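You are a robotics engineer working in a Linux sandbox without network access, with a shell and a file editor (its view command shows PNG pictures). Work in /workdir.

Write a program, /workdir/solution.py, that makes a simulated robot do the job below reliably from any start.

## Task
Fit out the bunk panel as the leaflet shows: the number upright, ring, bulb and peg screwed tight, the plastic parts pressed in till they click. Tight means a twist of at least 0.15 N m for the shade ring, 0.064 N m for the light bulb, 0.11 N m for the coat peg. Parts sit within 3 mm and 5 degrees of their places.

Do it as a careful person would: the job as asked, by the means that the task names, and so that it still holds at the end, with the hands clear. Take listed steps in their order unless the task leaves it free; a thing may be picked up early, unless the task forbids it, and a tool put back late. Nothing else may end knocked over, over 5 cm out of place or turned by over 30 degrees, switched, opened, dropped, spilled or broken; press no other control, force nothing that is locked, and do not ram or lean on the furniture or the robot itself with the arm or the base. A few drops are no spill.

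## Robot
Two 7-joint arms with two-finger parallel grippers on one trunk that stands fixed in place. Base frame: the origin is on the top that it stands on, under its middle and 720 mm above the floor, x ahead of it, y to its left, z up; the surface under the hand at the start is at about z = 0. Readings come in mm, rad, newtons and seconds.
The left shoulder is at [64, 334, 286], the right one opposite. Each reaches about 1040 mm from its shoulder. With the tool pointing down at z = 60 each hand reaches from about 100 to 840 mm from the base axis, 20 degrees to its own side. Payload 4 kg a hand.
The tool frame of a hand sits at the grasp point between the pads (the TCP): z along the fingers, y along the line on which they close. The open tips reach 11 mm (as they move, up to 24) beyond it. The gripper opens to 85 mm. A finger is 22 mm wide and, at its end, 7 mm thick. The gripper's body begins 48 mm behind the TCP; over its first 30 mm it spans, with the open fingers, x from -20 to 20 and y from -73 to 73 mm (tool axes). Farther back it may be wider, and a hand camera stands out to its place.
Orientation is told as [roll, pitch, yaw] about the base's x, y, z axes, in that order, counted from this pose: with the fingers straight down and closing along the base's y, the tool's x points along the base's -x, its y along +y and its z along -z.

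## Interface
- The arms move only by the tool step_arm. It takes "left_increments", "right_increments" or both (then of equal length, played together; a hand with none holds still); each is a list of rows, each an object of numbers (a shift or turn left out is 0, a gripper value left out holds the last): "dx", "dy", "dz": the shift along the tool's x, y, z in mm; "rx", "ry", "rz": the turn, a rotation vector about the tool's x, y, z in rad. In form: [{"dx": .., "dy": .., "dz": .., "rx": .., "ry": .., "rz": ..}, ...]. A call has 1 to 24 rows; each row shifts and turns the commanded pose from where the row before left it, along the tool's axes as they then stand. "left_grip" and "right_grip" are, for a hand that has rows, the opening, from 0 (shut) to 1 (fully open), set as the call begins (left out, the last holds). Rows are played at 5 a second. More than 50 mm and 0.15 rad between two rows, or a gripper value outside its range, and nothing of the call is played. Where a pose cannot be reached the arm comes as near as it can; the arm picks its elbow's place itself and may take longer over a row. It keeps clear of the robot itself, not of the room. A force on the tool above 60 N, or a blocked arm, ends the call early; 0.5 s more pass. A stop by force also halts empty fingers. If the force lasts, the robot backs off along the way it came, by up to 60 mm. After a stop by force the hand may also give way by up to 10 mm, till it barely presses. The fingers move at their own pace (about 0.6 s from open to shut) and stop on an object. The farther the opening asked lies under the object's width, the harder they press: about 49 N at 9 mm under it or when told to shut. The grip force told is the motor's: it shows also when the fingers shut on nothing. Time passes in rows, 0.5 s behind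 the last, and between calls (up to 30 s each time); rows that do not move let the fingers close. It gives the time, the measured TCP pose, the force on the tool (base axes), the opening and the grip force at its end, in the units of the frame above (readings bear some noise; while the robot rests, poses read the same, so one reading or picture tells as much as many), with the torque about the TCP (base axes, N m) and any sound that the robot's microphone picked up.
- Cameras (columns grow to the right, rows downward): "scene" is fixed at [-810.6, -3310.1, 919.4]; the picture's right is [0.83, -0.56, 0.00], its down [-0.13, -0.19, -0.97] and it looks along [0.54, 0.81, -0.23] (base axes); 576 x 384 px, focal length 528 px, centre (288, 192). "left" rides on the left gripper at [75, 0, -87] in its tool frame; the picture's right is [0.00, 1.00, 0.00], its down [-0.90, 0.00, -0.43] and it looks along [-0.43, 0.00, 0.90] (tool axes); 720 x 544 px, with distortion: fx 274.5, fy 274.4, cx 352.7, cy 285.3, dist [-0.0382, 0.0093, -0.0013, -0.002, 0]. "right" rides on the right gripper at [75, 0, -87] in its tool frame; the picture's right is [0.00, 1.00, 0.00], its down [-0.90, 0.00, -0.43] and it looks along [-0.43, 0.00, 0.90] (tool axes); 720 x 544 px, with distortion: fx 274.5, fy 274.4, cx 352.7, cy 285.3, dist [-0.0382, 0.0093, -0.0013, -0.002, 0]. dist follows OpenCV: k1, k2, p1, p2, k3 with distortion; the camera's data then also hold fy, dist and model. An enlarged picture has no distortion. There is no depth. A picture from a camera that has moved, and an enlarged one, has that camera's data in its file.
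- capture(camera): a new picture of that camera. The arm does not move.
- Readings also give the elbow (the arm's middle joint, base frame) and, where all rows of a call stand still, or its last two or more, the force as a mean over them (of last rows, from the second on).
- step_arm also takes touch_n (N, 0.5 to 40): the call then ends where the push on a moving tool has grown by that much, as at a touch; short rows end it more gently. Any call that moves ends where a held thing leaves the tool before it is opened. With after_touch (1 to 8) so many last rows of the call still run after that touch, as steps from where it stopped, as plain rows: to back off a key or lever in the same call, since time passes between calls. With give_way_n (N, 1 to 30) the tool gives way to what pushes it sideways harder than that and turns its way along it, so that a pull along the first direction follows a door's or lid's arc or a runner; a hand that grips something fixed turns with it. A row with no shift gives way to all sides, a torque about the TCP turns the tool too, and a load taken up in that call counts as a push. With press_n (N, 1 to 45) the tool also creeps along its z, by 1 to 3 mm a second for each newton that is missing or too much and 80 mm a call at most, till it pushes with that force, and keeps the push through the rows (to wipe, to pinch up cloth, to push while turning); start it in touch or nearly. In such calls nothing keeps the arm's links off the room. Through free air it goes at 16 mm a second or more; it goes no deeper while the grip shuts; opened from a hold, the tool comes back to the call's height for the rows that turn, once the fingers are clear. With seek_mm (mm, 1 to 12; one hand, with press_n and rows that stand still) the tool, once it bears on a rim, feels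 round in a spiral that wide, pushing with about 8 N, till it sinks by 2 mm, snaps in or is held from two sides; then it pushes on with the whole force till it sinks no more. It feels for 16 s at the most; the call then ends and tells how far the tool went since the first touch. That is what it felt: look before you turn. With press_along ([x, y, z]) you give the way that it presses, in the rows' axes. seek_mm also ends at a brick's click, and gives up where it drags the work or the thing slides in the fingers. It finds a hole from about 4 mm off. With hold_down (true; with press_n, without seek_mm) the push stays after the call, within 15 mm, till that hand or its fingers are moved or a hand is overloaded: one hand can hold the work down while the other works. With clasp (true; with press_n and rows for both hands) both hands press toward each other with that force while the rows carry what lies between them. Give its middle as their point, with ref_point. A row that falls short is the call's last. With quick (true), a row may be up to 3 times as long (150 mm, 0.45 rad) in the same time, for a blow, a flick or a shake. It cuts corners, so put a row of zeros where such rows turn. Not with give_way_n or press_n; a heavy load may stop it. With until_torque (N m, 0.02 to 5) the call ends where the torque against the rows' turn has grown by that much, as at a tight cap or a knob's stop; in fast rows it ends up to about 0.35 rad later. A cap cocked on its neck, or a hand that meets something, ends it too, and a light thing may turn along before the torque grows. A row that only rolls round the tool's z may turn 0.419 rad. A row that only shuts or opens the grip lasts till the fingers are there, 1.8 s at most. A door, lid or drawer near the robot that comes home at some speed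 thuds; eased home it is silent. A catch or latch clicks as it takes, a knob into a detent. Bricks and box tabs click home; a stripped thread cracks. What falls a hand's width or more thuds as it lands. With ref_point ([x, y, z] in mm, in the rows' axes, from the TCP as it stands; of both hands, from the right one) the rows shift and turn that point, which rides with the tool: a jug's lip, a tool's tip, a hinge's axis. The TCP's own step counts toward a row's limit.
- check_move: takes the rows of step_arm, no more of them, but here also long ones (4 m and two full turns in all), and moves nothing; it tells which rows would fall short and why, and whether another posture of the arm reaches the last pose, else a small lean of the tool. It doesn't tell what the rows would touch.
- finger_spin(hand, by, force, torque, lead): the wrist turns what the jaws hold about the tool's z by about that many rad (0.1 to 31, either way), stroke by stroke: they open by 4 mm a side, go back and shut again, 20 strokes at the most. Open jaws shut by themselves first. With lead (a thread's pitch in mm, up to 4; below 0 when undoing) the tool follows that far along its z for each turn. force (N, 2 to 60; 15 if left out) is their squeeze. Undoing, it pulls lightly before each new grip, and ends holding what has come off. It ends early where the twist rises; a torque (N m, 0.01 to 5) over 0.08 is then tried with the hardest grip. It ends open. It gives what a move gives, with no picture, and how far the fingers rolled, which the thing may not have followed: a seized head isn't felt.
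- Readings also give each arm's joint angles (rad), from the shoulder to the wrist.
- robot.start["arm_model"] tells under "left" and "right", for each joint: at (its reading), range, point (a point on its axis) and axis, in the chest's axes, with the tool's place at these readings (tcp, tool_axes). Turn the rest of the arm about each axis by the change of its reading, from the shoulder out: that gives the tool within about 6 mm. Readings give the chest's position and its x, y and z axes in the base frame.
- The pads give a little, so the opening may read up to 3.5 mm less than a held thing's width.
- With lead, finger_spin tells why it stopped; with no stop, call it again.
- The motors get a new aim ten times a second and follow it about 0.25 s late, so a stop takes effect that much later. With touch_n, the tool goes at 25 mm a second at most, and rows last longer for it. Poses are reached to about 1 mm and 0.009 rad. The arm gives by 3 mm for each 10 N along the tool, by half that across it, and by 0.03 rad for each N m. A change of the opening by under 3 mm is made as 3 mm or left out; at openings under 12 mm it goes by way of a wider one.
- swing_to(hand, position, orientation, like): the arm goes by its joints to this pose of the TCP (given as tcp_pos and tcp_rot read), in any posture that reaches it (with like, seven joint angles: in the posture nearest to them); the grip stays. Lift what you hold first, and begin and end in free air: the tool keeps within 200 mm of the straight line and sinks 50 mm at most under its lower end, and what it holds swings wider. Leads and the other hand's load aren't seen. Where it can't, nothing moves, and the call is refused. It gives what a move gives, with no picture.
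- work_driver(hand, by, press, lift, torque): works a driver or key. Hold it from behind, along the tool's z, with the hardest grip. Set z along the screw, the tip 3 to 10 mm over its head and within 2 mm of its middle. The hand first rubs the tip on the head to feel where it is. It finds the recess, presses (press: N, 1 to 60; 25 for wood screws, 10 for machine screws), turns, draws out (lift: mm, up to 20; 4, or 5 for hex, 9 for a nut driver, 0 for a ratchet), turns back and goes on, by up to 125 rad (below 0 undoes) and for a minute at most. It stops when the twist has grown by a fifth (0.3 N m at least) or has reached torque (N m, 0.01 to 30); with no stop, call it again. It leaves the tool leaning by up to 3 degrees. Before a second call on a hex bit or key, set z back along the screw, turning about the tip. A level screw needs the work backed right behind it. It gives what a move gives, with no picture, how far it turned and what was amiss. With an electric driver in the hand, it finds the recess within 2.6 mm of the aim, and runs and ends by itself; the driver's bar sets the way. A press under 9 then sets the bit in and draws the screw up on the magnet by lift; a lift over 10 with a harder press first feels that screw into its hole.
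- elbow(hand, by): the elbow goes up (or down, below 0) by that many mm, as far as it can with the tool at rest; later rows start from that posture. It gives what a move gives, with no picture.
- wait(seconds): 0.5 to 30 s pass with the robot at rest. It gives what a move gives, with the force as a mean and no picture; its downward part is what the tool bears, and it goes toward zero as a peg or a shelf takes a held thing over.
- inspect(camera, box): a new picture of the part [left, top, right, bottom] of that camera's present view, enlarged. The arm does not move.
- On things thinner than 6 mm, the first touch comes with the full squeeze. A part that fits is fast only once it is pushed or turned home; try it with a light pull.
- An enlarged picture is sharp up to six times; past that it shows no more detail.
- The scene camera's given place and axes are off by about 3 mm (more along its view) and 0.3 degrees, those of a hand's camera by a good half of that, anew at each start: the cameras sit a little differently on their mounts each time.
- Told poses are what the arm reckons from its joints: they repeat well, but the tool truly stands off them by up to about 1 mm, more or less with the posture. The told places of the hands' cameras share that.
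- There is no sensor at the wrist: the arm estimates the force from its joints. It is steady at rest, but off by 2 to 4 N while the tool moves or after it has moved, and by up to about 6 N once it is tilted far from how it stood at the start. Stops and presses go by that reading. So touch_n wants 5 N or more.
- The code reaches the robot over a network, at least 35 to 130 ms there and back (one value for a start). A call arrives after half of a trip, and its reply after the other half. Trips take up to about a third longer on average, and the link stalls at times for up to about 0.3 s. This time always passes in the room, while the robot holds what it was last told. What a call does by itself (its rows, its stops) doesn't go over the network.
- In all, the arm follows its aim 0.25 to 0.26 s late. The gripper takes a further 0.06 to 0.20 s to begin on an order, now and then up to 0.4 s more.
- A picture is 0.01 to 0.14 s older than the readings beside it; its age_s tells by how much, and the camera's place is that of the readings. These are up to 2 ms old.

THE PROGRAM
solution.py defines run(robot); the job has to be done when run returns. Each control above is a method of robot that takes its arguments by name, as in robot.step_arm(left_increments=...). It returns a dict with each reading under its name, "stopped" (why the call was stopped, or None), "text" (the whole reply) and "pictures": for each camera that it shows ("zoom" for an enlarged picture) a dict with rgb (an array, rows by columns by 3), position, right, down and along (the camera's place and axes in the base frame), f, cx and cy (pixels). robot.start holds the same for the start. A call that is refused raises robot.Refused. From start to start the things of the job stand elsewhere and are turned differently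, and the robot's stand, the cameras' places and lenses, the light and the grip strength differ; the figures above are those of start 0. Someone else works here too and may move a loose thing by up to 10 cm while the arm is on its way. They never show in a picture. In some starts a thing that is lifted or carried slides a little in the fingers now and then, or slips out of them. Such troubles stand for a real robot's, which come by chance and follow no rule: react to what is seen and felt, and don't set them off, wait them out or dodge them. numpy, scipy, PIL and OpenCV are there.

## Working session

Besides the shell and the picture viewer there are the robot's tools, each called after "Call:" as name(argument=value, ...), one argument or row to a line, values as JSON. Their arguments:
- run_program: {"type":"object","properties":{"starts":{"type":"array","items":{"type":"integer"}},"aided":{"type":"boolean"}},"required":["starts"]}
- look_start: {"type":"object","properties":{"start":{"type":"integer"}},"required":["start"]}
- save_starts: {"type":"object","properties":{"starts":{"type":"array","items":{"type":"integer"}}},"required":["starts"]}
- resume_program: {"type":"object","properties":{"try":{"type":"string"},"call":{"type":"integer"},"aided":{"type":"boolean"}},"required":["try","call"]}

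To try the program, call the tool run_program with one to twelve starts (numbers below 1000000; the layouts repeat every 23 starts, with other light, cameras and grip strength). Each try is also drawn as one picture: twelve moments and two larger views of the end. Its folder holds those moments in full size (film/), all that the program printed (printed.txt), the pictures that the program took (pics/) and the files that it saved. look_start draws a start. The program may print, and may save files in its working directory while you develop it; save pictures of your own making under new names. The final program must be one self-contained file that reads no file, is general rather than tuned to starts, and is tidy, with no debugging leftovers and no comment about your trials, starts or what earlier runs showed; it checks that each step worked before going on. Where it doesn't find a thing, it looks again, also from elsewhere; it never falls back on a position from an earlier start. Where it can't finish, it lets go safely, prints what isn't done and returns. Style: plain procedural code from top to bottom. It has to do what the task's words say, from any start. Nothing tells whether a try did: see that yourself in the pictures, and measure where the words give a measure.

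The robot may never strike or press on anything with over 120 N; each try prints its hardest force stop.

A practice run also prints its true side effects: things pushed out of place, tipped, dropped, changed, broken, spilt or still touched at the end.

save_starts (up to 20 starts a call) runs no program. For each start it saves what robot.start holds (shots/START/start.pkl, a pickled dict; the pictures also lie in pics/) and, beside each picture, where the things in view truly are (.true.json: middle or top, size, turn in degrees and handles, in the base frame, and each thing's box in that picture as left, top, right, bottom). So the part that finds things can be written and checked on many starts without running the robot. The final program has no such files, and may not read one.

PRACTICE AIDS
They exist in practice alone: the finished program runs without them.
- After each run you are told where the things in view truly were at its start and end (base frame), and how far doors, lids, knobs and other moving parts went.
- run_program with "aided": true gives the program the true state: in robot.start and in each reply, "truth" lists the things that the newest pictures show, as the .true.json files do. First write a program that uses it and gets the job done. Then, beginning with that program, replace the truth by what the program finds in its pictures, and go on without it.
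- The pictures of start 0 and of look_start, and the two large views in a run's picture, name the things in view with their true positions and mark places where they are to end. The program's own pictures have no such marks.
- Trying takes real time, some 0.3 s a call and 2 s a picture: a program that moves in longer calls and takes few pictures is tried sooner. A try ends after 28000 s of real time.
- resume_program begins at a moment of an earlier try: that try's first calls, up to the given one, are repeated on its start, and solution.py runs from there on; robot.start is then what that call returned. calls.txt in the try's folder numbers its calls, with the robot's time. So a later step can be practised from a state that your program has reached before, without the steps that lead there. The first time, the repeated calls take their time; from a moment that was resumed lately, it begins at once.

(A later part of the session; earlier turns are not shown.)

```bash
cd /workdir && cat src/f_look.py src/g_plan.py
```

```text
# ---------------------------------------------------------------- looking round

FOUND = 0.1
IN_BLOCK = {"ledge": shift(0, 50, 4), BRACKETS[0]: shift(-70, -42, 4), BRACKETS[1]: shift(10, -42, 4)}
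STEADY = np.array([3, 3, 1.0, 0.003, 0.003, 0.03])


def sight_line(heading, elevation):
    return np.array([np.cos(heading) * np.cos(elevation), np.sin(heading) * np.cos(elevation), np.sin(elevation)])


def viewpoints(job, name, point, directions, span, hands=HANDS):
    """New hands and tool poses that see a thing at this point from `span` mm off, the best first."""
    options, around = [], point + circle(18, 0, corners=6)
    for rank, direction in enumerate(directions):
        eye = point + span * direction
        blocked = np.any([hidden(eye, around, model.solids, pose, 0.0)
                          for model, pose in [(FIXTURES, np.eye(4)), *scenery(job, name)]], axis=0).mean()
        facing = shift(*eye) @ turn(np.cross(Z, direction), 1 / np.sinc(np.arccos(direction[2]) / np.pi))
        for hand, roll in product(hands, np.radians(np.arange(0, 360, 30))):
            tool = facing @ turn(Z, roll) @ DOWN @ shift(*-job.mount[hand][:3, 3])
            if room_at(job, hand, tool, hand_spheres(85)) > 25:
                effort = np.abs(posture(job, hand, tool) - joints_now(job, hand)) @ [3, 2, 1, 2, 1, 1, 0.5]
                same = np.linalg.norm((tool_pose(job, hand) @ job.mount[hand])[:3, 3] - eye) < 50
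                options.append((effort + 0.3 * rank + 25 * blocked + 20 * same, hand, tool))
    return [option[1:] for option in sorted(options, key=lambda option: option[0])]


def look_at(job, name, point, directions, span, margin):
    """A picture of what lies within `margin` mm of a point, from one of these directions."""
    for hand, tool in viewpoints(job, name, point, directions, span)[:1]:
        travel(job, hand, tool)
        return take_picture(job, hand, point[None], margin)
    raise Trouble(f"no place to look at the {name} from")


def survey(job, x=300):
    """Pictures of the whole table."""
    pictures = []
    for hand in HANDS:
        for y in (45, 305, 565):
            tool = PARKED[hand].copy()
            tool[:2, 3] = x, np.sign(tool[1, 3]) * y
            if room_at(job, hand, tool, hand_spheres(85)) > 25:
                travel(job, hand, tool)
                pictures.append(take_picture(job, hand))
    return pictures


def calibrate(job, hand, pictures):
    """Work out how this hand's camera sits on its mount, from views of the panel."""
    panel, others, sightings = SHAPES["panel"], scenery(job, "panel"), []
    for picture in pictures:
        pose, agreement = measure(panel, job.places["panel"], [picture], np.array([4, 4, 3, 0.01, 0.01, 0.01]),
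                                  others, reach=7.0)
        points = visible_edges(panel, pose, picture, others)[0][::4]
        if agreement > 0.5 and len(points) > 60:
            noise = 0.3 * np.sqrt(len(points)) * picture.f / 250
            sightings.append((picture, points, project(picture, apply(pose, points)), noise))

    def poses(values):
        x, y = job.places["panel"][:2, 3] + values[6:8]
        yaw = np.arctan2(*job.places["panel"][[1, 0], 0]) + values[8] / 100
        return nudge(values[:6] * [1.5, 1.5, 1.5, 0.003, 0.003, 0.003]), shift(x, y) @ turn(Z, yaw)

    def misfit(values):
        error, pose = poses(values)
        return np.concatenate([values[:6], 0.1 * values[6:]] + [
            (project(SimpleNamespace(pose=p.told @ error, f=p.f, centre=p.centre), apply(pose, points)) - pixels).ravel()
            / noise for p, points, pixels, noise in sightings])

    job.camera_error[hand], job.places["panel"] = poses(least_squares(misfit, np.zeros(9)).x)
    for picture in pictures:
        picture.pose = picture.told @ job.camera_error[hand]


def calibration_views(job, hand):
    """Two pictures of the panel with the hand turned round in between."""
    directions = [Z] + [sight_line(heading, 1.3) for heading in (np.pi, np.pi / 2, -np.pi / 2)]
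    tools = [tool for _, tool in viewpoints(job, "panel", job.places["panel"][:3, 3], directions, 280, [hand])]
    pictures = []
    for tool in tools[:1] + [tool for tool in tools if angle_between(tool, tools[0]) > 2.5][:1]:
        travel(job, hand, tool)
        pictures.append(take_picture(job, hand, apply(job.places["panel"], SHAPES["panel"].corners)))
    return pictures


def free_spots(pictures):
    """Points where these pictures show bare table all round."""
    spots = []
    for x in range(160, 560, 60):
        for y in range(-600, 601, 60):
            for picture in pictures:
                pixels = project(picture, np.vstack([circle(radius, 0, x, y) for radius in (25, 50)])).astype(int)
                if np.all((pixels >= 0) & (pixels < picture.rgb.shape[1::-1])) and \
                        picture.colours["table"][pixels[:, 1], pixels[:, 0]].mean() > 0.9:
                    spots.append((x, y))
                    break
    return spots


def nearest_twin(name, pose, like):
    """Of the poses that look the same as this one, the nearest to `like`."""
    symmetry = SHAPES[name].symmetry
    twins = [pose @ turn(Z, 2 * np.pi * i / symmetry) for i in range(symmetry)]
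    if name in MODULES:
        twins += [twin @ END_FOR_END for twin in twins]
    return min(twins, key=lambda twin: angle_between(twin, like))


def confirmed(job, name, pose, pictures):
    """The pose measured anew if these pictures show the thing about there, else None."""
    model, others = SHAPES[name], scenery(job, name)
    pose, agreement = measure(model, pose, pictures, STEADY, others)
    contrast = colour_contrast(model, pose, colour_views(model, pictures, others, level=1.0))
    return pose if agreement > 0.4 and contrast > 0.25 else None


def locate(job, name, pictures):
    """Search pictures for a thing and note its place. Tells whether it was found."""
    model, others = SHAPES[name], scenery(job, name)
    if name in IN_BLOCK and "block" in job.places:
        sides = [job.places["block"] @ turn(Z, yaw) for yaw in (0, np.pi)]
        if name == "ledge" and not any(bracket in job.places for bracket in BRACKETS):
            views = colour_views(model, pictures, others, level=1.0)
            job.places["block"] = max(sides, key=lambda side: colour_contrast(model, side @ IN_BLOCK[name], views))
        pose = confirmed(job, name, job.places["block"] @ IN_BLOCK[name], pictures)
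        if pose is not None:
            job.places[name] = pose
            return True
    spots = [(x, y) for x in range(150, 700, 100) for y in range(-500, 501, 100)] if name == "leaflet" else None
    pose, score = search(model, pictures, others, spots)
    if score > FOUND:
        job.places[name] = pose
    return score > FOUND


def first_look(job):
    """Park both arms, survey the table, calibrate the cameras and find everything."""
    for hand in sorted(HANDS, key=lambda hand: -abs(tool_pose(job, hand)[1, 3])):
        go(job, hand, raised(job, hand, tool_pose(job, hand), 340))
        travel(job, hand, PARKED[hand])
    pictures = []
    for x in (300, 230, 370):
        pictures += survey(job, x)
        if all([locate(job, name, pictures) for name in ("leaflet", "panel", "block")][:2]):
            break
    else:
        raise Trouble("the panel was not found")
    for hand in HANDS:
        pictures += calibration_views(job, hand)
        calibrate(job, hand, [picture for picture in pictures if picture.hand == hand])
    for name in list(SHAPES)[2:]:
        locate(job, name, pictures)
    job.spots = free_spots(pictures)


# ---------------------------------------------------------------- reading marks

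def face_shades(picture, pose, points):
    pixels = project(picture, apply(pose, points)).astype(np.float32)
    return cv2.remap(cv2.GaussianBlur(picture.rgb, (0, 0), 1.0), pixels, None, cv2.INTER_LINEAR)


def face_grid(half_x, half_y, z):
    x, y = np.meshgrid(np.arange(-half_x, half_x + 0.1, 0.5), np.arange(-half_y, half_y + 0.1, 0.5))
    return np.dstack([x, y, np.full(x.shape, z)])


def turned_by_number(pose, picture):
    """The tile's pose with its y pointing up the number, or None if the number can't be read."""
    grid = face_grid(15, 15, 23)
    figure = np.zeros(grid.shape[:2], np.float32)
    cv2.fillPoly(figure, [np.rint(2 * SEVEN[:, :2] + 30).astype(np.int32)], 1)
    poses = [pose @ turn(Z, i * np.pi / 2) for i in range(4)]
    likeness = [np.corrcoef(face_shades(picture, p, grid)[..., 1].ravel(), figure.ravel())[0, 1] for p in poses]
    return poses[np.argmax(likeness)] if max(likeness) > 0.6 else None


def turned_by_face(pose, picture):
    """The module's pose with its z toward the marked end, or None if neither end shows well."""
    for end in (pose, pose @ END_FOR_END):
        if unit(picture.pose[:3, 3] - apply(end, 30 * Z)) @ end[:3, 2] > 0.45:
            shades = np.log(face_shades(picture, end, face_grid(7, 11, 30)) + 25)
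            shades -= cv2.GaussianBlur(shades, (0, 0), 5)
            roughness = np.percentile(np.abs(shades).max(axis=2), 97)
            return end if roughness > 0.4 else end @ END_FOR_END
    return None


def turned_by_plug(pose, picture):
    """The upright holder's pose turned as its square plug is, or None if the plug doesn't show well."""
    def sharpness(pose):
        points, normals, _ = visible_edges(SHAPES["holder"], pose, picture, ())
        low = points[:, 2] < 13
        pixels = project(picture, apply(pose, points[low]))
        strength = edge_strength(picture, pixels, normals[low], np.arange(-1.0, 2.0)).max(axis=1) if low.any() else 0
        return np.sum(strength / (strength + 15)) / (low.sum() + 3)

    poses = [pose @ turn(Z, yaw) for yaw in np.radians(np.arange(-45, 45))]
    scores = np.convolve(np.tile([sharpness(p) for p in poses], 3), np.hanning(7) / 3, "same")[90:180]
    return poses[scores.argmax()] if scores.max() > np.median(scores) + 0.12 else None


# ---------------------------------------------------------------- choosing grips

def sides(count, width, first=0.0, skew=0.0):
    """Frames whose y is a line on which the fingers can close, each with the part's width there."""
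    return [(turn(Z, first + 2 * np.pi * i / count) @ turn(X, skew), width) for i in range(count)]


def gripping(point, depth, tips, fitting_sides, other_sides=(), leans=(0,)):
    """How a part is held.

    The pads bear round `point`, with their tips up to `depth` past it. To be fitted, the part is
    held from above at one of these leans, with the tips at the height `tips`.
    """
    return SimpleNamespace(point=point, depth=depth, tips=tips, sides=fitting_sides, leans=np.radians(leans),
                           all_sides=[*fitting_sides, *other_sides])


QUARTER = np.pi / 2
PLATE_LEANS = (0, -15, 15, -30, 30)
GRIPPING = {
    "holder": gripping((0, 0, 36), 10, 26, sides(ROUND, 26)),
    "shade": gripping((0, 0, 12.5), 9, 4, sides(ROUND, 58.4)),
    "ring": gripping((0, 0, 13), 9, 13.5, sides(ROUND, 36.6)),
    "bulb": gripping((0, 0, 53.5), 14, 33, sides(ROUND, 45), sides(ROUND, 45, skew=0.5) + sides(ROUND, 45, skew=-0.5)),
    "frame": gripping((0, 0, 15.5), 7, 11.5, sides(2, 54)),
    **{name: gripping((0, 0, 15), 8, 19, sides(2, 32), sides(2, 24, QUARTER) + sides(2, 30, skew=QUARTER)
                      + sides(2, 30, skew=-QUARTER)) for name in MODULES},
    "cover": gripping((0, 0, 7), 4, 4, sides(2, 58)),
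    "peg": gripping((0, 0, 32), 9, 23, sides(ROUND, 30)),
    "tile": gripping((0, 0, 17.5), 7, 14.5, sides(4, 36)),
    **{name: gripping((0, 2, 55), 10, 46, sides(2, 9, QUARTER), leans=PLATE_LEANS) for name in BRACKETS},
    "ledge": gripping((0, 0, 57), 10, 48, sides(2, 9), leans=PLATE_LEANS),
}


def seating(at, z, entry, turns, short=0.0):
    """Where a part sits on the panel, in all its ways round.

    It first meets its seat at `entry` above that, and the fingers can bring it to `short` above it.
    """
    poses = [shift(*at, z) @ turn(Z, 2 * np.pi * i / turns) for i in range(turns)]
    return SimpleNamespace(poses=poses, entry=entry, short=short)


SEATS = {
    "holder": seating(LAMP_AT, 10, 14, 4),
    "shade": seating(LAMP_AT, 32, 26, ROUND),
    "ring": seating(LAMP_AT, 34, 24, ROUND),
    "bulb": seating(LAMP_AT, 40, 18, ROUND),
    "frame": seating(FRAME_AT, 10, 14, 2, short=4.5),
    **{name: seating((FRAME_AT[0] + i * BAY_PITCH, FRAME_AT[1]), 12, 15, 2) for i, name in enumerate(MODULES, -1)},
    "cover": seating(FRAME_AT, 24, 18, 2),
    "peg": seating(STUD_AT, 24, 12, ROUND),
    "tile": seating(TILE_AT, 12, 12, 1),
    **{name: seating((side * SLOT_X, SLOT_Y), 9, 15, 1) for side, name in zip((-1, 1), BRACKETS)},
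    "ledge": seating((0, SLOT_Y + 18), 24, 56, 2),
}
STEEPEST = np.radians(61)
APPROACH = 65.0


def tilt(pose):
    return np.arccos(np.clip(pose[2, 2], -1, 1))


def lean_of(tool):
    return np.pi - tilt(tool)


def base_pose(job, base):
    return np.eye(4) if base is None else job.places[base]


def grip_pose(point, side, lean, depth, width):
    """The tool's pose in the part's frame."""
    return shift(*point) @ side @ turn(Y, lean) @ DOWN @ shift(z=depth - tip_reach(width))


def awkwardness(job, hand, tool, gaps, name):
    """How tight a squeeze it is to bring the tool here along its z; infinite where it can't be done."""
    spheres, back = hand_spheres(*(round(gap) for gap in gaps)), tool @ shift(z=-APPROACH)
    room = room_at(job, hand, tool, spheres, [name])
    if room < 1.5 or room_at(job, hand, back, spheres, [name]) < 8:
        return np.inf
    joints, before = posture(job, hand, tool), posture(job, hand, back)
    if np.abs(joints - before).max() > 1.2 or room_at(job, hand, between(tool, back, 0.4), spheres, [name]) < 2:
        return np.inf
    strain = np.maximum(0, np.maximum(JOINT_LOW + 0.35 - joints, joints - JOINT_HIGH + 0.35)).sum()
    return 8 / (room + 1) + 2 * strain + 0.15 * abs(joints[6])


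def taking(job, name, pose, hand, grip, width):
    """One way to take a part, with its cost."""
    tool = pose @ grip
    cost, opening = min((awkwardness(job, hand, tool, (width, width + spare), name) + 9 / spare - 0.5, width + spare)
                        for spare in (18, 9))
    here, there = tool_pose(job, hand), tool @ shift(z=-APPROACH)
    cost += min(1.5, distance(here, there) / 100 + 2 * angle_between(here, there))
    return SimpleNamespace(hand=hand, grip=grip, width=width, opening=opening, cost=cost)


def bound_for(plan, base, seat, cost):
    return SimpleNamespace(**{**vars(plan), "base": base, "seat": seat, "cost": cost})


def plan_fitting(job, name, pose):
    """The best way to take an upright part from this pose straight to its seat, or None."""
    how, plans, seatings = GRIPPING[name], [], {}
    for hand, (side, width), lean in product(HANDS, how.sides, how.leans) if tilt(pose) < 0.2 else ():
        grip = grip_pose(how.point, side, lean, how.point[2] - how.tips, width)
        plan = taking(job, name, pose, hand, grip, width)
        for seat in SEATS[name].poses if plan.cost < np.inf else ():
            tool = shift(z=SEATS[name].short) @ job.places["panel"] @ seat @ grip
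            key = hand, lean, *np.rint(tool[:2, 0] * 20)
            if key not in seatings:
                seatings[key] = awkwardness(job, hand, tool, (width, width + 9), name)
            cost = plan.cost + seatings[key] + 0.1 * angle_between(tool, pose @ grip) + 7 * abs(lean)
            plans.append(bound_for(plan, "panel", seat, cost))
    return min((plan for plan in plans if plan.cost < np.inf), key=lambda plan: plan.cost, default=None)


def staging_places(job, name, pose, rest):
    """Where a part could be set down in this rest: the name of a base and a pose on it, the nearest first."""
    yaws = [turn(Z, yaw) for yaw in np.radians(np.arange(0, 360, 30))]
    if name == "bulb" and tilt(rest) < 0.1:
        return [("stand", yaw @ rest) for yaw in yaws if "stand" in job.places]
    goal, reach = (job.places["panel"] @ SEATS[name].poses[0])[:2, 3], SHAPES[name].radius + 25
    spots = [spot for spot in job.spots if clearance(job, np.array([[*spot, 15]]), np.array([reach]), [name]) > 0]
    spots.sort(key=lambda spot: np.linalg.norm(spot - pose[:2, 3]) + 0.7 * np.linalg.norm(spot - goal))
    return [(None, shift(*spot) @ yaw @ rest) for spot in spots[:40] for yaw in yaws]


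def takings(job, name, pose):
    """All the ways in which a part at this pose can be taken."""
    how, plans = GRIPPING[name], []
    for rank, (side, width) in enumerate(how.all_sides):
        for hand, lean in product(HANDS, np.radians(np.arange(-180, 180, 15))):
            tool = pose @ grip_pose(how.point, side, lean, 0, width)
            if abs(tool[2, 1]) > 0.13 or lean_of(tool) > STEEPEST or posture(job, hand, tool) is None:
                continue
            for share in (1, 0.7, 0.4, 0):
                plan = taking(job, name, pose, hand, grip_pose(how.point, side, lean, how.depth * share, width), width)
                plan.cost += 1.5 * (1 - share) + lean_of(tool) ** 2 + (rank >= len(how.sides))
                plans.append(plan)
    return [plan for plan in plans if plan.cost < np.inf]


def stagings(job, name, pose, plans, rest):
    """Ways to take a part by one of these plans and set it down in this rest, roughly the best first."""
    turns = SHAPES[name].symmetry if tilt(rest) > 0.1 else 1
    twins = [turn(Z, 2 * np.pi * i / turns) for i in range(turns)]
    options = [(plan.cost + lean_of(rest @ twin @ plan.grip) ** 2 + 3 * abs((rest @ twin @ plan.grip)[2, 1]), plan, twin)
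               for plan in plans for twin in twins if lean_of(rest @ twin @ plan.grip) < STEEPEST]
    places = staging_places(job, name, pose, rest)
    ways = [(cost + k / 60, i, k) for i, (cost, _, _) in enumerate(options) for k in range(len(places))]
    for cost, i, k in sorted(ways)[:20000]:
        (_, plan, twin), (base, seat) = options[i], places[k]
        tool = base_pose(job, base) @ seat @ twin @ plan.grip
        cost += awkwardness(job, plan.hand, tool, (plan.width, plan.width + 18), name)
        if cost < np.inf:
            yield bound_for(plan, base, seat @ twin, cost)


def plan_staging(job, name, pose):
    """A way to stand a part where it can be taken for fitting, or else to lay it where it can be stood up."""
    plans = takings(job, name, pose)
    for rest in sorted((rest for rest in SHAPES[name].rests if tilt(rest) < tilt(pose) + 0.3), key=tilt):
        ways, tried = stagings(job, name, pose, plans, rest), set()
        for _ in range(6):
            for plan in sorted(islice(ways, 40), key=lambda plan: plan.cost):
                goal = base_pose(job, plan.base) @ plan.seat
                key = tuple(np.rint(np.r_[goal[:2, 3] / 10, goal[:2, 2] * 5, goal[:2, 0] * 5 * (SHAPES[name].symmetry < 4)]))
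                if key not in tried and len(tried) < 25 and leads_on(job, name, pose, goal):
                    return plan
                tried.add(key)
    return None


def leads_on(job, name, pose, goal):
    """Whether a part at `goal` is a step nearer to being fitted than at `pose`."""
    if tilt(goal) < 0.1:
        return plan_fitting(job, name, goal) is not None
    if tilt(goal) < tilt(pose) - 0.3:
        return True
    upright = min(SHAPES[name].rests, key=tilt)
    plans = [plan for plan in takings(job, name, goal) if plan.cost < 5]
    return next(stagings(job, name, goal, plans, upright), None) is not None
```

```bash
cd /workdir && cat src/h_handle.py src/i_fit.py dev/log.py dev/resume.py dev/lg.py
```

```text
# ---------------------------------------------------------------- finding a part again

def level_at(job, point):
    """The height of the top on which a loose part at this point lies."""
    for base, half, top in (("panel", (150, 100), PANEL_TOP), ("block", (122, 72), 18.0)):
        if base in job.places and np.all(np.abs(apply(inverse(job.places[base]), point)[:2]) < half):
            return top
    return 0.0


def settled(job, name, pose):
    """The pose let down on the top that the part rests on."""
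    model = SHAPES[name]
    if tilt(pose) < 0.2 and (name == "bulb" or name in IN_BLOCK):
        return shift(z=4 - pose[2, 3]) @ pose
    return shift(z=level_at(job, apply(pose, model.middle)) - apply(pose, model.corners)[:, 2].min()) @ pose


def seen_again(job, name, picture):
    """Measure a thing near its known place. Tells whether it is still there."""
    model, old, others = SHAPES[name], job.places[name], scenery(job, name)
    middle, guesses = apply(old, model.middle), [old]
    if name not in IN_BLOCK or tilt(old) > 0.2:
        guesses.append(search(model, [picture], others, [middle[:2]], level_at(job, middle))[0])
    pose, agreement = max((measure(model, settled(job, name, guess), [picture], STEADY, others, reach=5.0)
                           for guess in guesses if guess is not None), key=lambda entry: entry[1])
    if agreement > 0.5:
        job.places[name] = nearest_twin(name, pose, old)
    return agreement > 0.5


def find_again(job, name, near):
    """Look for a thing round a point, and failing that all over the table."""
    job.places.pop(name, None)
    job.read.discard(name)
    directions = [Z] + [sight_line(heading, 1.15) for heading in np.arange(8) * np.pi / 4]
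    pictures = []
    if near is not None:
        pictures.append(look_at(job, name, near * [1, 1, 0] + 30 * Z, directions, 270, 170))
    for x in (300, 230, 370, None):
        if pictures and locate(job, name, pictures):
            return
        if x is not None:
            pictures = survey(job, x)
    raise Trouble(f"the {name} was not found")


def look_from_aside(job, name):
    """Learn from a low view which end of a module is its face, or how the holder's plug is turned."""
    pose = job.places[name]
    headings = np.arctan2(pose[1, 2], pose[0, 2]) + np.array([0, 0.4, -0.4] if name in MODULES else [0, 0.8, 1.6, 2.4])
    directions = [sight_line(heading + back, elevation) for elevation in (0.75, 0.87, 1.0)
                  for heading in headings for back in (0, np.pi)]
    picture = look_at(job, name, apply(pose, (15 if name in MODULES else 8) * Z), directions, 200, 50)
    if not seen_again(job, name, picture):
        return find_again(job, name, pose[:3, 3])
    turned = (turned_by_face if name in MODULES else turned_by_plug)(job.places[name], picture)
    if turned is not None:
        job.places[name] = turned
        job.read.add(name)


# ---------------------------------------------------------------- taking a part

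def approach(job, name):
    """Bring a hand before a part, ready to take it. Gives the plan."""
    for _ in range(7):
        if name not in job.places:
            find_again(job, name, None)
        pose = job.places[name]
        unread = abs(pose[2, 2]) < 0.5 if name in MODULES else name == "holder" and tilt(pose) < 0.1
        if unread and name not in job.read:
            look_from_aside(job, name)
            continue
        plan = plan_fitting(job, name, pose) or plan_staging(job, name, pose)
        if plan is None:
            raise Trouble(f"no way to take the {name}")
        travel(job, plan.hand, pose @ plan.grip @ shift(z=-APPROACH))
        picture = take_picture(job, plan.hand, apply(pose, SHAPES[name].corners), 20)
        if not seen_again(job, name, picture):
            find_again(job, name, pose[:3, 3])
            continue
        if tilt(job.places[name]) < 0.1 and name == "tile":
            turned = turned_by_number(job.places[name], picture)
            if turned is None:
                raise Trouble("the number could not be read")
            job.places[name] = turned
        if abs(job.places[name][2, 2]) > 0.9 and name in MODULES:
            job.places[name] = turned_by_face(job.places[name], picture)
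        if name == "holder" and max(tilt(pose), tilt(job.places[name])) < 0.1:
            job.places[name][:3, :3] = pose[:3, :3]
        if distance(pose, job.places[name]) < 8 and angle_between(pose, job.places[name]) < 0.2:
            return plan
    raise Trouble(f"the {name} could not be lined up")


def back_off(job, hand, length=APPROACH):
    go(job, hand, tool_pose(job, hand) @ shift(z=-length), pace=15)


def holding(job):
    return job.held is not None and abs(finger_gap(job, job.held.hand) - job.held.width) < 2.0


def take(job, name, plan):
    """Close the fingers on a part and lift it."""
    hand, pose = plan.hand, job.places[name]
    tool = pose @ plan.grip
    move(job, hand, tool @ shift(z=5 - APPROACH), opening=plan.opening)
    stopped = move(job, hand, tool, pace=5, touch_n=9)["stopped"]
    if not stopped:
        set_fingers(job, hand, plan.width - (6 if name == "bulb" else 12))
    if stopped or abs(finger_gap(job, hand) - plan.width) > 3.5:
        set_fingers(job, hand, plan.opening)
        go(job, hand, tool @ shift(z=-APPROACH), pace=15)
        raise Trouble(f"the fingers missed the {name}")
    job.held = SimpleNamespace(name=name, hand=hand, width=finger_gap(job, hand), origin=job.places.pop(name),
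                               grip=inverse(pose) @ tool_pose(job, hand))
    go(job, hand, shift(z=35) @ tool, pace=8)


# ---------------------------------------------------------------- placing a part

IN_FINGERS = np.array([3, 0.5, 2.5, 0.02, 0.1, 0.02])


def held_pose(job):
    return tool_pose(job, job.held.hand) @ inverse(job.held.grip)


def measure_held(job, picture):
    """Measure how the held part sits in the fingers."""
    held, tool = job.held, tool_pose(job, job.held.hand)
    pose, agreement = max((measure(SHAPES[held.name], held_pose(job), [picture], IN_FINGERS * share, scenery(job),
                                   axes=tool, reach=7.0 * share) for share in (0.4, 1.0)), key=lambda entry: entry[1])
    if agreement < 0.3:
        raise Trouble(f"the {held.name} was not seen in the fingers")
    held.grip = inverse(pose) @ tool


def measure_base(job, base, picture):
    """Measure the panel or the stand beneath the held part."""
    others = scenery(job, base) + [(SHAPES[job.held.name], held_pose(job))]
    pose, agreement = measure(SHAPES[base], job.places[base], [picture], np.array([2, 2, 0.8, 0.002, 0.002, 0.008]),
                              others)
    if agreement < 0.3:
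        raise Trouble(f"the {base} was not seen")
    for name in job.fitted if base == "panel" else ():
        job.places[name] = pose @ inverse(job.places[base]) @ job.places[name]
    job.places[base] = pose


def line_up(job, base, seats, height):
    """Hold the part this high over one of its seats, as a picture shows both. Gives that seat's pose."""
    held = job.held

    def tool_for(seat):
        return shift(z=height) @ base_pose(job, base) @ seat @ held.grip

    seat = seats[0]
    for _ in range(4):
        travel(job, held.hand, tool_for(seat))
        if not holding(job):
            raise Trouble(f"the {held.name} slipped out")
        corners = SHAPES[held.name].corners
        picture = take_picture(job, held.hand, np.vstack([apply(held_pose(job), corners),
                                                          apply(base_pose(job, base) @ seat, corners)]), 35)
        measure_held(job, picture)
        if base is not None:
            measure_base(job, base, picture)
        here = tool_pose(job, held.hand)
        seat = min(seats, key=lambda seat: angle_between(here, tool_for(seat))
                   + 10 * (posture(job, held.hand, tool_for(seat)) is None))
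        if distance(here, tool_for(seat)) < 4 and angle_between(here, tool_for(seat)) < 0.08:
            go(job, held.hand, tool_for(seat))
            return base_pose(job, base) @ seat
    raise Trouble(f"the {held.name} could not be lined up")


def let_go(job, spare):
    """Open the fingers, note where the part is left, and back off."""
    held = job.held
    job.places[held.name], job.held = held_pose(job), None
    set_fingers(job, held.hand, held.width + spare)
    back_off(job, held.hand)


def set_down(job, plan):
    """Stand or lay the held part where the plan says."""
    held = job.held
    goal = line_up(job, plan.base, [plan.seat], 28 if plan.base else 12)
    move(job, held.hand, shift(z=-1.0) @ goal @ held.grip, pace=2.5, touch_n=6)
    if distance(held_pose(job), goal) > 4:
        go(job, held.hand, shift(z=30) @ tool_pose(job, held.hand), pace=8)
        raise Trouble(f"the {held.name} met something")
    let_go(job, 18)
    job.places[held.name] = goal


# ---------------------------------------------------------------- fitting

THREADS = {"ring": (3.0, 0.2), "bulb": (2.5, 0.085), "peg": (1.5, 0.15)}


def press(job, hand, force, rows=6, **options):
    """Push straight down with this force."""
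    along = tool_pose(job, hand)[:3, :3].T @ -Z
    return play(job, hand, [{}] * rows, press_n=force, press_along=along.tolist(), give_way_n=3, **options)


def height_over(job, goal):
    return held_pose(job)[2, 3] - goal[2, 3]


def enter(job, goal, depth):
    """Lower the held part into its seat, down to `depth` above its goal or till it bears."""
    held = job.held
    move(job, held.hand, shift(z=depth) @ goal @ held.grip, pace=2, touch_n=8)


def press_on_top(job, hand, name, goal):
    top = SHAPES[name].corners[:, 2].max()
    gap = 40 if name in ("frame", "cover") else 0
    tool = tool_pose(job, hand)
    tool[:3, 3] = apply(goal, [0, 8 * (name in BRACKETS), top]) - tool[:3, 2] * tip_reach(gap)
    move(job, hand, shift(z=25) @ tool, opening=gap)
    set_fingers(job, hand, gap)
    move(job, hand, shift(z=-3) @ tool, pace=3, touch_n=8)
    press(job, hand, 45, 10)
    press(job, hand, 3, 8)
    go(job, hand, shift(z=50) @ tool, pace=15)


def seat_part(job, plan):
    held, seating = job.held, SEATS[job.held.name]
    name, hand = held.name, held.hand
    goal = line_up(job, "panel", [plan.seat, *seating.poses], seating.entry + 8)
    enter(job, goal, seating.short if seating.short else -1)
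    if name in THREADS:
        lead, torque = THREADS[name]
        press(job, hand, 6)
        for _ in range(3):
            reply = call(job, "finger_spin", hand=hand, by=20.0, force=20.0, torque=torque, lead=lead)
            if "twist" in reply["text"]:
                break
    elif name not in ("shade", "frame"):
        press(job, hand, 15)
        press(job, hand, 45, 10)
        press(job, hand, 3, 8)
    let_go(job, 9)
    if name not in THREADS and name != "shade":
        press_on_top(job, hand, name, goal)
    job.places[name] = goal
    job.fitted.append(name)


def recover(job, name):
    """After a trouble, leave the hand empty and clear."""
    held = job.held
    if held is None:
        return
    hand = held.hand
    if holding(job):
        go(job, hand, shift(z=40) @ tool_pose(job, hand), pace=8)
        set_down(job, SimpleNamespace(base=None, seat=held.origin))
    else:
        near, job.held = held_pose(job)[:3, 3], None
        go(job, hand, raised(job, hand, tool_pose(job, hand), 150))
        find_again(job, name, near)


def fit(job, name):
    troubles = 0
    while name not in job.fitted and troubles < 2:
        try:
            plan = approach(job, name)
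            take(job, name, plan)
            if plan.base == "panel":
                seat_part(job, plan)
            else:
                set_down(job, plan)
        except Trouble as trouble:
            print(trouble)
            troubles += 1
            recover(job, name)


def begin(robot):
    job = SimpleNamespace(robot=robot, readings=dict(robot.start), arms=robot.start["arm_model"],
                          chest=np.array(robot.start["chest position"]), places={}, fitted=[], read=set(), spots=[],
                          held=None, camera_error={hand: np.eye(4) for hand in HANDS})
    job.mount = {hand: inverse(tool_pose(job, hand)) @ camera_pose(robot.start["pictures"][hand]) for hand in HANDS}
    job.lenses = {hand: lens_of(robot.start["pictures"][hand]) for hand in HANDS}
    return job


def run(robot):
    job = begin(robot)
    first_look(job)
    for name in SEATS:
        fit(job, name)


# ================= development only
import time as _time, traceback as _tb, pickle as _pickle, os as _os
_LOG=open('log.txt','w'); _N=[0]; _K=[0]; _T=[0.0]
def note(*a):
    print('[%d %.0f]'%(_N[0],_T[0]),*a,file=_LOG,flush=True)
def _fmt(T):
    if T is None: return 'None'
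    e=Rotation.from_matrix(T[:3,:3]).as_euler('xyz',degrees=True); return '(%.1f %.1f %.1f | %.1f %.1f %.1f)'%(*T[:3,3],*e)
_call=call
def call(job,control,**k):
    _N[0]+=1
    hand=k.get('hand') or ('left' if 'left_increments' in k else 'right')
    opts={a:(round(b,3) if isinstance(b,float) else b) for a,b in k.items() if not a.endswith('increments') and a not in('hand','position','orientation','like','press_along')}
    try: r=_call(job,control,**k)
    except Exception as e:
        note('  REFUSED',control,opts,e); raise
    _T[0]=r['time']
    extra={a:b for a,b in r.items() if not a.startswith(('left','right','chest')) and a not in('text','time','pictures','stopped','truth') and b}
    rel=''
    if job.held is not None and 'panel' in job.places: rel=' part'+_fmt(inverse(job.places['panel'])@held_pose(job))
    quiet=control=='swing_to' or not opts
    note('    .' if quiet and not r['stopped'] and not extra else '   ',control,hand[0],len(k.get(hand+'_increments',[])),opts,'->',r[hand+'_tcp_pos'],'F',r[hand+'_wrist_force'],'M',r[hand+'_torque'],'gap',r[hand+'_finger_gap'],r[hand+'_grip_force'],rel,(r['stopped'] or '')[:100].replace('the force on the tool changed by as much as was asked','touch').split(';')[0],{a:b for a,b in extra.items() if not a.startswith('stopped')} or '')
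    if control=='finger_spin' or 'seek_mm' in k or 'sound' in r['text'] or 'click' in r['text']:
        note('      TEXT',' | '.join(l for l in r['text'].split('\n') if not l.startswith(('left_','right_','chest','time'))))
    return r
_take_picture=take_picture
def take_picture(job,hand,*a,**k):
    _N[0]+=1; p=_take_picture(job,hand,*a,**k); p.n=_N[0]; note('    . picture',hand[0],'f %.0f'%p.f); return p
def _overlay(tag,pic,items,others=()):
    im=np.ascontiguousarray(pic.rgb[:,:,::-1].astype(np.uint8))
    for m,T in items:
        P,n,w=visible_edges(m,T,pic,[o for o in others if o[0] is not m or distance(o[1],T)>1])
        for p,ww in zip(project(pic,apply(T,P)),w):
            cv2.circle(im,tuple((p*8).round().astype(int).tolist()),5,(255,0,255) if ww==1 else (0,255,255),-1,cv2.LINE_AA,3)
    cv2.imwrite('o%03d_%s.jpg'%(pic.n,tag.replace(' ','_')),im,[1,88])
_measure=measure; _LAST=[0]
def measure(*a,**k):
    r=_measure(*a,**k); _LAST[0]=max(_LAST[0],r[1]); return r
def _traced(name,after=None,before=None):
    f=globals()[name]
    def g(job,*a,**k):
        t=_time.process_time(); _LAST[0]=0
        b=before(job,*a) if before else None
        try: r=f(job,*a,**k)
        except Trouble as e:
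            note(name,'TROUBLE',e); raise
        if after: note(name,after(job,r,b,*a),'cpu %.1f'%(_time.process_time()-t))
        return r
    globals()[name]=g
def _plan(job,r,b,name,pose):
    if r is None: return name+' None'
    g=base_pose(job,r.base)@r.seat
    return '%s %s cost %.1f open %.0f lean %.0f/%.0f base %s from %s to %s'%(name,r.hand,r.cost,r.opening,np.degrees(lean_of(pose@r.grip)),np.degrees(lean_of(g@r.grip)),r.base,_fmt(pose),_fmt(g))
for _f in ('take','line_up','set_down','seat_part','recover','travel'): _traced(_f,None)
_traced('look_from_aside',lambda job,r,b,name:'%s %s %s'%(name,name in job.read,_fmt(job.places[name])))
_pf=plan_fitting
_traced('plan_staging',_plan)
def _seen(job,r,b,name,pic):
    _overlay('seen_'+name,pic,[(SHAPES[name],job.places[name])],scenery(job,name))
    return '%s %s agree %.2f %s -> %s'%(name,r,_LAST[0],_fmt(b),_fmt(job.places[name]))
_traced('seen_again',_seen,lambda job,name,pic:job.places[name])
def _held(job,r,b,pic):
    _overlay('held_'+job.held.name,pic,[(SHAPES[job.held.name],held_pose(job))],scenery(job))
    return '%s agree %.2f change in tool %s'%(job.held.name,_LAST[0],_fmt(shift(*(inverse(job.held.grip)-inverse(b))[:3,3])@turn(Z,0)@_rot(inverse(job.held.grip)@b)))
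def _rot(T):
    T=T.copy(); T[:3,3]=0; return T
_traced('measure_held',_held,lambda job,pic:job.held.grip)
def _base(job,r,b,base,pic):
    o=scenery(job)+[(SHAPES[job.held.name],held_pose(job))]
    _overlay('held_'+job.held.name,pic,[(SHAPES[job.held.name],held_pose(job)),(SHAPES[base],job.places[base])],o)
    return '%s agree %.2f change %s'%(base,_LAST[0],_fmt(inverse(b)@job.places[base]))
_traced('measure_base',_base,lambda job,base,pic:job.places[base])
_traced('approach',lambda job,r,b,name:_plan(job,r,b,name,job.places[name]))
_traced('find_again',lambda job,r,b,name,near:name+_fmt(job.places[name]))
_traced('first_look',lambda job,r,b:'\n'+'\n'.join('   %s %s'%(k,_fmt(v)) for k,v in job.places.items())+'\n'+str({h:_fmt(e) for h,e in job.camera_error.items()})+' missing %s'%[k for k in SHAPES if k not in job.places])
def _save(job,tag):
    d={k:v for k,v in vars(job).items() if k not in('robot','readings')}
    _pickle.dump(d,open('job_%03d_%s.pkl'%(_N[0],tag.replace(' ','_')),'wb'))
_fit=fit
def fit(job,name):
    note('=====',name); _save(job,name); return _fit(job,name)
_run=run
def run(robot):
    try: _run(robot)
    except Exception: note(_tb.format_exc()); print(_tb.format_exc().strip().split('\n')[-1])
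"""usage: resume.py jobpickle -> prints python source that defines _resumed(robot)"""
import sys,base64,zlib
b=base64.b64encode(zlib.compress(open(sys.argv[1],'rb').read())).decode()
n=int(sys.argv[1].split('job_')[1][:3])
print('''
def _resumed(robot):
    import base64,zlib
    d=_pickle.loads(zlib.decompress(base64.b64decode(%r)))
    _N[0]=%d
    job=SimpleNamespace(**d); job.robot=robot; job.readings=dict(robot.start)
    return job
'''%(b,n))
import sys,re
v='-v' in sys.argv; vv='-vv' in sys.argv; a=[x for x in sys.argv[1:] if not x.startswith('-')]
on=len(a)<2
for l in open('/workdir/runs/%s/log.txt'%a[0]):
    l=l.rstrip(); m=re.match(r'\[(\d+) (\d+)\] (.*)',l)
    n=int(m.group(1)) if m else None
    def hit(x): return (n is not None and n>=int(x)) if x.isdigit() else '===== '+x in l
    if len(a)>1 and not on and hit(a[1]): on=True
    elif len(a)>2 and on and hit(a[2]): break
    if not on: continue
    if not m:
        if re.match(r'\S*(Error|Trouble|Refused)',l) or 'missing [' in l and 'missing []' not in l: print(l[-200:])
        elif l.startswith('  File') and v: print(l[20:])
        continue
    t=m.group(3); t=re.sub(r"'stops so far': \d+,? ?",'',t).replace('{}','').replace("'",'').replace('step_arm ','').replace(', give_way_n: 3','')
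    t=re.sub(r'stopped in row (\d+) \(\w+ hand\):',r'@\1',t); t=re.sub(r' cpu [0-4]\.\d','',t); t=re.sub(r'-0\.0\b','0',t); t=re.sub(r'(?<=\d)\.0\b','',t)
    t=t.replace('the twist at the wrist rose to the torque asked for','TIGHT').replace('change in tool ','').replace('measure_','').replace('agree ','a')
    call='->' in t and ' F [' in t
    if 'TEXT' in t or ' picture ' in t: continue
    if call:
        key='@' in t or 'heard' in t or 'finger_spin' in t
        if not (vv or key or (v and ('press_n' in t or 'touch_n' in t))): continue
        if not vv: t=re.sub(r' M \[[^\]]*\]','',t)
        if 'part(' in t and not vv: t=re.sub(r'-> \[[^\]]*\]','',t)
    elif 'seen_again' in t and not (v or vv): t=re.sub(r'\([^)]*\) -> ','',t)
    print(m.group(1),m.group(2)+'s' if '=====' in t else '',re.sub(' +',' ',t).replace(', ',',')[:240])
```

```bash
cd /workdir; cat summ.txt | head -60; cat dev/t_geo.py dev/t_plan.py dev/ed.py; ls runs shots | head -80
```

```text
bed number tile
   0 [301.0, -415.0, 12.0] [36.0, 36.0, 23.0] -104.0 0 [0.0, 23.0] 
   1 [322.0, -297.0, 12.0] [36.0, 36.0, 23.0] 59.0 0 [0.0, 23.0] 
   3 [323.0, -195.0, 12.0] [36.0, 36.0, 23.0] 21.0 0 [0.0, 23.0] 
   4 [298.0, -188.0, 12.0] [36.0, 36.0, 23.0] 177.0 0 [0.0, 23.0] 
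   5 [343.0, -306.0, 12.0] [36.0, 36.0, 23.0] -65.0 0 [0.0, 23.0] 
   6 [59.0, -167.0, 12.0] [36.0, 36.0, 23.0] -92.0 0 [0.0, 23.0] 
   7 [265.0, -193.0, 12.0] [36.0, 36.0, 23.0] -75.0 0 [0.0, 23.0] 
   8 [347.0, -193.0, 12.0] [36.0, 36.0, 23.0] -131.0 0 [0.0, 23.0] 
   9 [391.0, -232.0, 12.0] [36.0, 36.0, 23.0] -7.0 0 [0.0, 23.0] 
   10 [125.0, -593.0, 12.0] [36.0, 36.0, 23.0] 19.0 0 [0.0, 23.0] 
   11 [507.0, -37.0, 12.0] [36.0, 36.0, 23.0] 109.0 0 [0.0, 23.0] 
   12 [327.0, -570.0, 12.0] [36.0, 36.0, 23.0] 48.0 0 [0.0, 23.0] 
   13 [212.0, -677.0, 12.0] [36.0, 36.0, 23.0] 176.0 0 [0.0, 23.0] 
   14 [379.0, -517.0, 12.0] [36.0, 36.0, 23.0] -122.0 0 [0.0, 23.0] 
   15 [479.0, -332.0, 12.0] [36.0, 36.0, 23.0] 52.0 0 [0.0, 23.0] 
   16 [459.0, -223.0, 12.0] [36.0, 36.0, 23.0] -31.0 0 [0.0, 23.0] 
   17 [322.0, -308.0, 12.0] [36.0, 36.0, 23.0] 149.0 0 [0.0, 23.0] 
   18 [340.0, -299.0, 12.0] [36.0, 36.0, 23.0] -123.0 0 [0.0, 23.0] 
   19 [286.0, -120.0, 12.0] [36.0, 36.0, 23.0] -129.0 0 [0.0, 23.0] 
   20 [232.0, -490.0, 12.0] [36.0, 36.0, 23.0] -172.0 0 [0.0, 23.0] 
   21 [383.0, -269.0, 12.0] [36.0, 36.0, 23.0] -163.0 0 [0.0, 23.0] 
   22 [496.0, -255.0, 12.0] [36.0, 36.0, 23.0] 126.0 0 [0.0, 23.0] 
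bulb stand
   0 [375.0, -407.0, 11.0] [48.0, 48.0, 22.0] -90.0 0 [0.0, 22.0] 
   2 [375.0, -107.0, 11.0] [48.0, 48.0, 22.0] -90.0 0 [0.0, 22.0] 
   3 [375.0, -7.0, 11.0] [48.0, 48.0, 22.0] -90.0 0 [0.0, 22.0] 
   5 [375.0, -7.0, 11.0] [48.0, 48.0, 22.0] -90.0 0 [0.0, 22.0] 
   6 [375.0, -307.0, 11.0] [48.0, 48.0, 22.0] -90.0 0 [0.0, 22.0] 
   7 [375.0, -7.0, 11.0] [48.0, 48.0, 22.0] -90.0 0 [0.0, 22.0] 
   8 [375.0, -107.0, 11.0] [48.0, 48.0, 22.0] -90.0 0 [0.0, 22.0] 
   9 [375.0, -7.0, 11.0] [48.0, 48.0, 22.0] -90.0 0 [0.0, 22.0] 
   11 [375.0, -7.0, 11.0] [48.0, 48.0, 22.0] -90.0 0 [0.0, 22.0] 
   13 [394.0, -412.0, 11.0] [48.0, 48.0, 22.0] -104.0 0 [0.0, 22.0] 
   14 [375.0, -207.0, 11.0] [48.0, 48.0, 22.0] -90.0 0 [0.0, 22.0] 
   15 [375.0, -307.0, 11.0] [48.0, 48.0, 22.0] -90.0 0 [0.0, 22.0] 
   17 [375.0, -107.0, 11.0] [48.0, 48.0, 22.0] -90.0 0 [0.0, 22.0] 
   18 [255.0, -13.0, 11.0] [48.0, 48.0, 22.0] -110.0 0 [0.0, 22.0] 
   19 [381.0, -115.0, 11.0] [48.0, 48.0, 22.0] -76.0 0 [0.0, 22.0] 
   20 [375.0, -207.0, 11.0] [48.0, 48.0, 22.0] -90.0 0 [0.0, 22.0] 
   21 [375.0, -107.0, 11.0] [48.0, 48.0, 22.0] -90.0 0 [0.0, 22.0] 
   22 [348.0, -113.0, 11.0] [48.0, 48.0, 22.0] -55.0 0 [0.0, 22.0] 
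bunk panel
   0 [343.0, -208.0, 18.0] [300.0, 200.0, 36.0] -92.0 0 [0.0, 36.0] 
   1 [300.0, 202.0, 18.0] [300.0, 200.0, 36.0] 96.0 0 [0.0, 36.0] 
   2 [241.0, 107.0, 18.0] [300.0, 200.0, 36.0] -21.0 0 [0.0, 36.0] 
   3 [295.0, 200.0, 18.0] [300.0, 200.0, 36.0] -90.0 0 [0.0, 36.0] 
   4 [273.0, 123.0, 18.0] [300.0, 200.0, 36.0] -2.0 0 [0.0, 36.0] 
   5 [340.0, 214.0, 18.0] [300.0, 200.0, 36.0] -91.0 0 [0.0, 36.0] 
   6 [295.0, -100.0, 18.0] [300.0, 200.0, 36.0] -90.0 0 [0.0, 36.0] 
   7 [301.0, 207.0, 18.0] [300.0, 200.0, 36.0] -92.0 0 [0.0, 36.0] 
   8 [295.0, 100.0, 18.0] [300.0, 200.0, 36.0] -90.0 0 [0.0, 36.0] 
   9 [307.0, 199.0, 18.0] [300.0, 200.0, 36.0] -87.0 0 [0.0, 36.0] 
   10 [299.0, -185.0, 18.0] [300.0, 200.0, 36.0] -91.0 0 [0.0, 36.0] 
   11 [295.0, 200.0, 18.0] [300.0, 200.0, 36.0] -90.0 0 [0.0, 36.0] 
   12 [345.0, -95.0, 18.0] [300.0, 200.0, 36.0] -92.0 0 [0.0, 36.0] 
   13 [317.0, -202.0, 18.0] [300.0, 200.0, 36.0] -91.0 0 [0.0, 36.0] 
   14 [289.0, 0.0, 18.0] [300.0, 200.0, 36.0] -89.0 0 [0.0, 36.0] 
   15 [311.0, -87.0, 18.0] [300.0, 200.0, 36.0] -92.0 0 [0.0, 36.0] 
   16 [271.0, 62.0, 18.0] [300.0, 200.0, 36.0] -90.0 0 [0.0, 36.0] 
exec(open('/workdir/dev/tv.py').read())
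np.set_printoptions(precision=2,suppress=True,linewidth=200)
def run_job(d,which=-1):
    return pickle.load(open(sorted(glob.glob(d+'/job_*.pkl'))[which],'rb'))
def pic_hands(d):
    import re
    return {int(m.group(1)):('left' if m.group(2)=='l' else 'right') for m in (re.match(r'\[(\d+) \d+\] +\. picture (.)',l) for l in open(d+'/log.txt')) if m}
def run_pic(d,n,gap=85.2,J=None):
    H=pic_hands(d); J=J or run_job(d,0); fs=sorted(glob.glob(d+'/pics/*_zoom.png'))
    f=fs[len(fs)-len(H)+list(H).index(n)]; h=H[n]
    p=loadpic(f,gap,J['camera_error'][h]); p.hand=h; p.tool=p.told@inverse(J['mount'][h]); return p
if __name__=='__main__':
  outline=shape(None,1,[box(300,200,0,26)],spacing=2.0)
  allr=[]
  for d in sys.argv[1:]:
    J=run_job(d,0); H=pic_hands(d)
    for n,h in list(H.items())[6:10]:
        p=run_pic(d,n)
        T,a=measure(outline,J['places']['panel'],[p],np.array([2,2,3,.005,.005,.01]))
        T,a=measure(outline,T,[p],np.array([2,2,3,.005,.005,.01]),reach=2)
        row=[]
        for hole in SHAPES['panel'].holes:
            offs=[]
            for A,B in zip(hole,np.roll(hole,1,axis=0)):
                t=np.linspace(.15,.85,20)[:,None]; pts=A+(B-A)*t; nrm=np.cross(unit(B-A),Z); ax=np.abs(nrm).argmax(); nrm=np.eye(3)[ax]
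                o=np.arange(-3,3.01,.1)
                G=pts[:,None]+o[None,:,None]*nrm
                c=cv2.remap(p.rgb,project(p,apply(T,G)).astype(np.float32),None,cv2.INTER_LINEAR).mean(0).mean(1)
                g=np.abs(c[6:]-c[:-6]); i=g.argmax(); w=np.maximum(g-g[i]*.5,0)*(np.abs(np.arange(len(g))-i)<9)
                offs.append((ax,A[ax]+(w@o[3:-3])/w.sum()))
            xs=sorted(v for a_,v in offs if a_==0); ys=sorted(v for a_,v in offs if a_==1)
            row+=[np.mean(xs),np.mean(ys),np.ptp(xs),np.ptp(ys)]
        allr.append(row); print(d[-8:],n,h[0],'f%.0f'%p.f,fmt(inverse(J['places']['panel'])@T),'%.2f'%a)
  allr=np.array(allr); print(np.nanmedian(allr,0).reshape(-1,4)); print(np.nanstd(allr,0).reshape(-1,4))
exec(open('/workdir/dev/tv.py').read())
sets=survey_sets()
def mkjob(s):
    st=pickle.load(open(f'/workdir/shots/{s%23}/start.pkl','rb'))
    job=SimpleNamespace(robot=None,readings=dict(st),arms=st['arm_model'],chest=np.array(st['chest position']),mount={h:MOUNT for h in HANDS},held=None,camera_error={h:np.eye(4) for h in HANDS})
    return job
if __name__=='__main__':
  for s in map(int,sys.argv[1:]):
    job=mkjob(s); job.places=pickle.load(open(f'/tmp/found{s}.pkl','rb'))
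    pics=[loadpic(f) for f in sets[s]]
    for p in pics: p.colours=colour_masks(p)
    job.spots=free_spots(pics)
    ok=[locate(job,k,pics) for k in IN_BLOCK]
    out=[]; t0=time.time()
    for k in SEATS:
        t1=time.time(); o=k[:6]+':'
        if k in MODULES and s%2: job.places[k]=job.places[k]@END_FOR_END
        if k=='shade': job.places[k]=shift(*job.places[k][:2,3])
        for it in range(4):
            pl=plan_fitting(job,k,job.places[k])
            if pl: o+=pl.hand[0].upper()+'%.0f'%pl.cost; break
            pl=plan_staging(job,k,job.places[k])
            if pl is None: o+='FAIL'; break
            g=base_pose(job,pl.base)@pl.seat
            o+='%s%.0f/%.0f%s>'%(pl.hand[0],np.degrees(lean_of(job.places[k]@pl.grip)),np.degrees(lean_of(g@pl.grip)),'' if tilt(g)<.1 else '!')
            job.places[k]=g
        job.places[k]=job.places['panel']@SEATS[k].poses[0]
        if time.time()-t1>3: o+='(%.0fs)'%(time.time()-t1)
        out.append(o)
    print(s,len(job.spots),all(ok),'%.0fs'%(time.time()-t0),' '.join(out),flush=True)
def sub(f,*pairs):
    f='/workdir/'+f; s=open(f).read()
    for a,b in pairs:
        assert a in s,(f,a)
        s=s.replace(a,b)
    open(f,'w').write(s)
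def redef(f,name,new):
    """replace the top-level function `name` by new text"""
    import re
    f='/workdir/'+f; s=open(f).read(); a=s.index('def %s('%name)
    m=re.search(r'\n\n\n(?=\S)',s[a:]); b=a+m.start() if m else len(s.rstrip('\n'))
    s=s[:a]+new.strip('\n')+s[b:] if new.strip() else s[:a].rstrip('\n')+s[b:]
    open(f,'w').write(s)
runs:
003_start0
004_start0
005_start0
006_start7
007_start23
007_start24
008_start25
008_start27
008_start29
008_start30
008_start33
008_start35
008_start36
008_start38
008_start41
008_start42
008_start44
008_start45
009_start0
009_start3
010_start0
011_start0
012_start13
012_start7
013_start13
013_start3
014_start3

shots:
0
1
10
11
12
13
14
15
16
17
18
19
2
20
21
22
3
4
5
6
7
8
9
```

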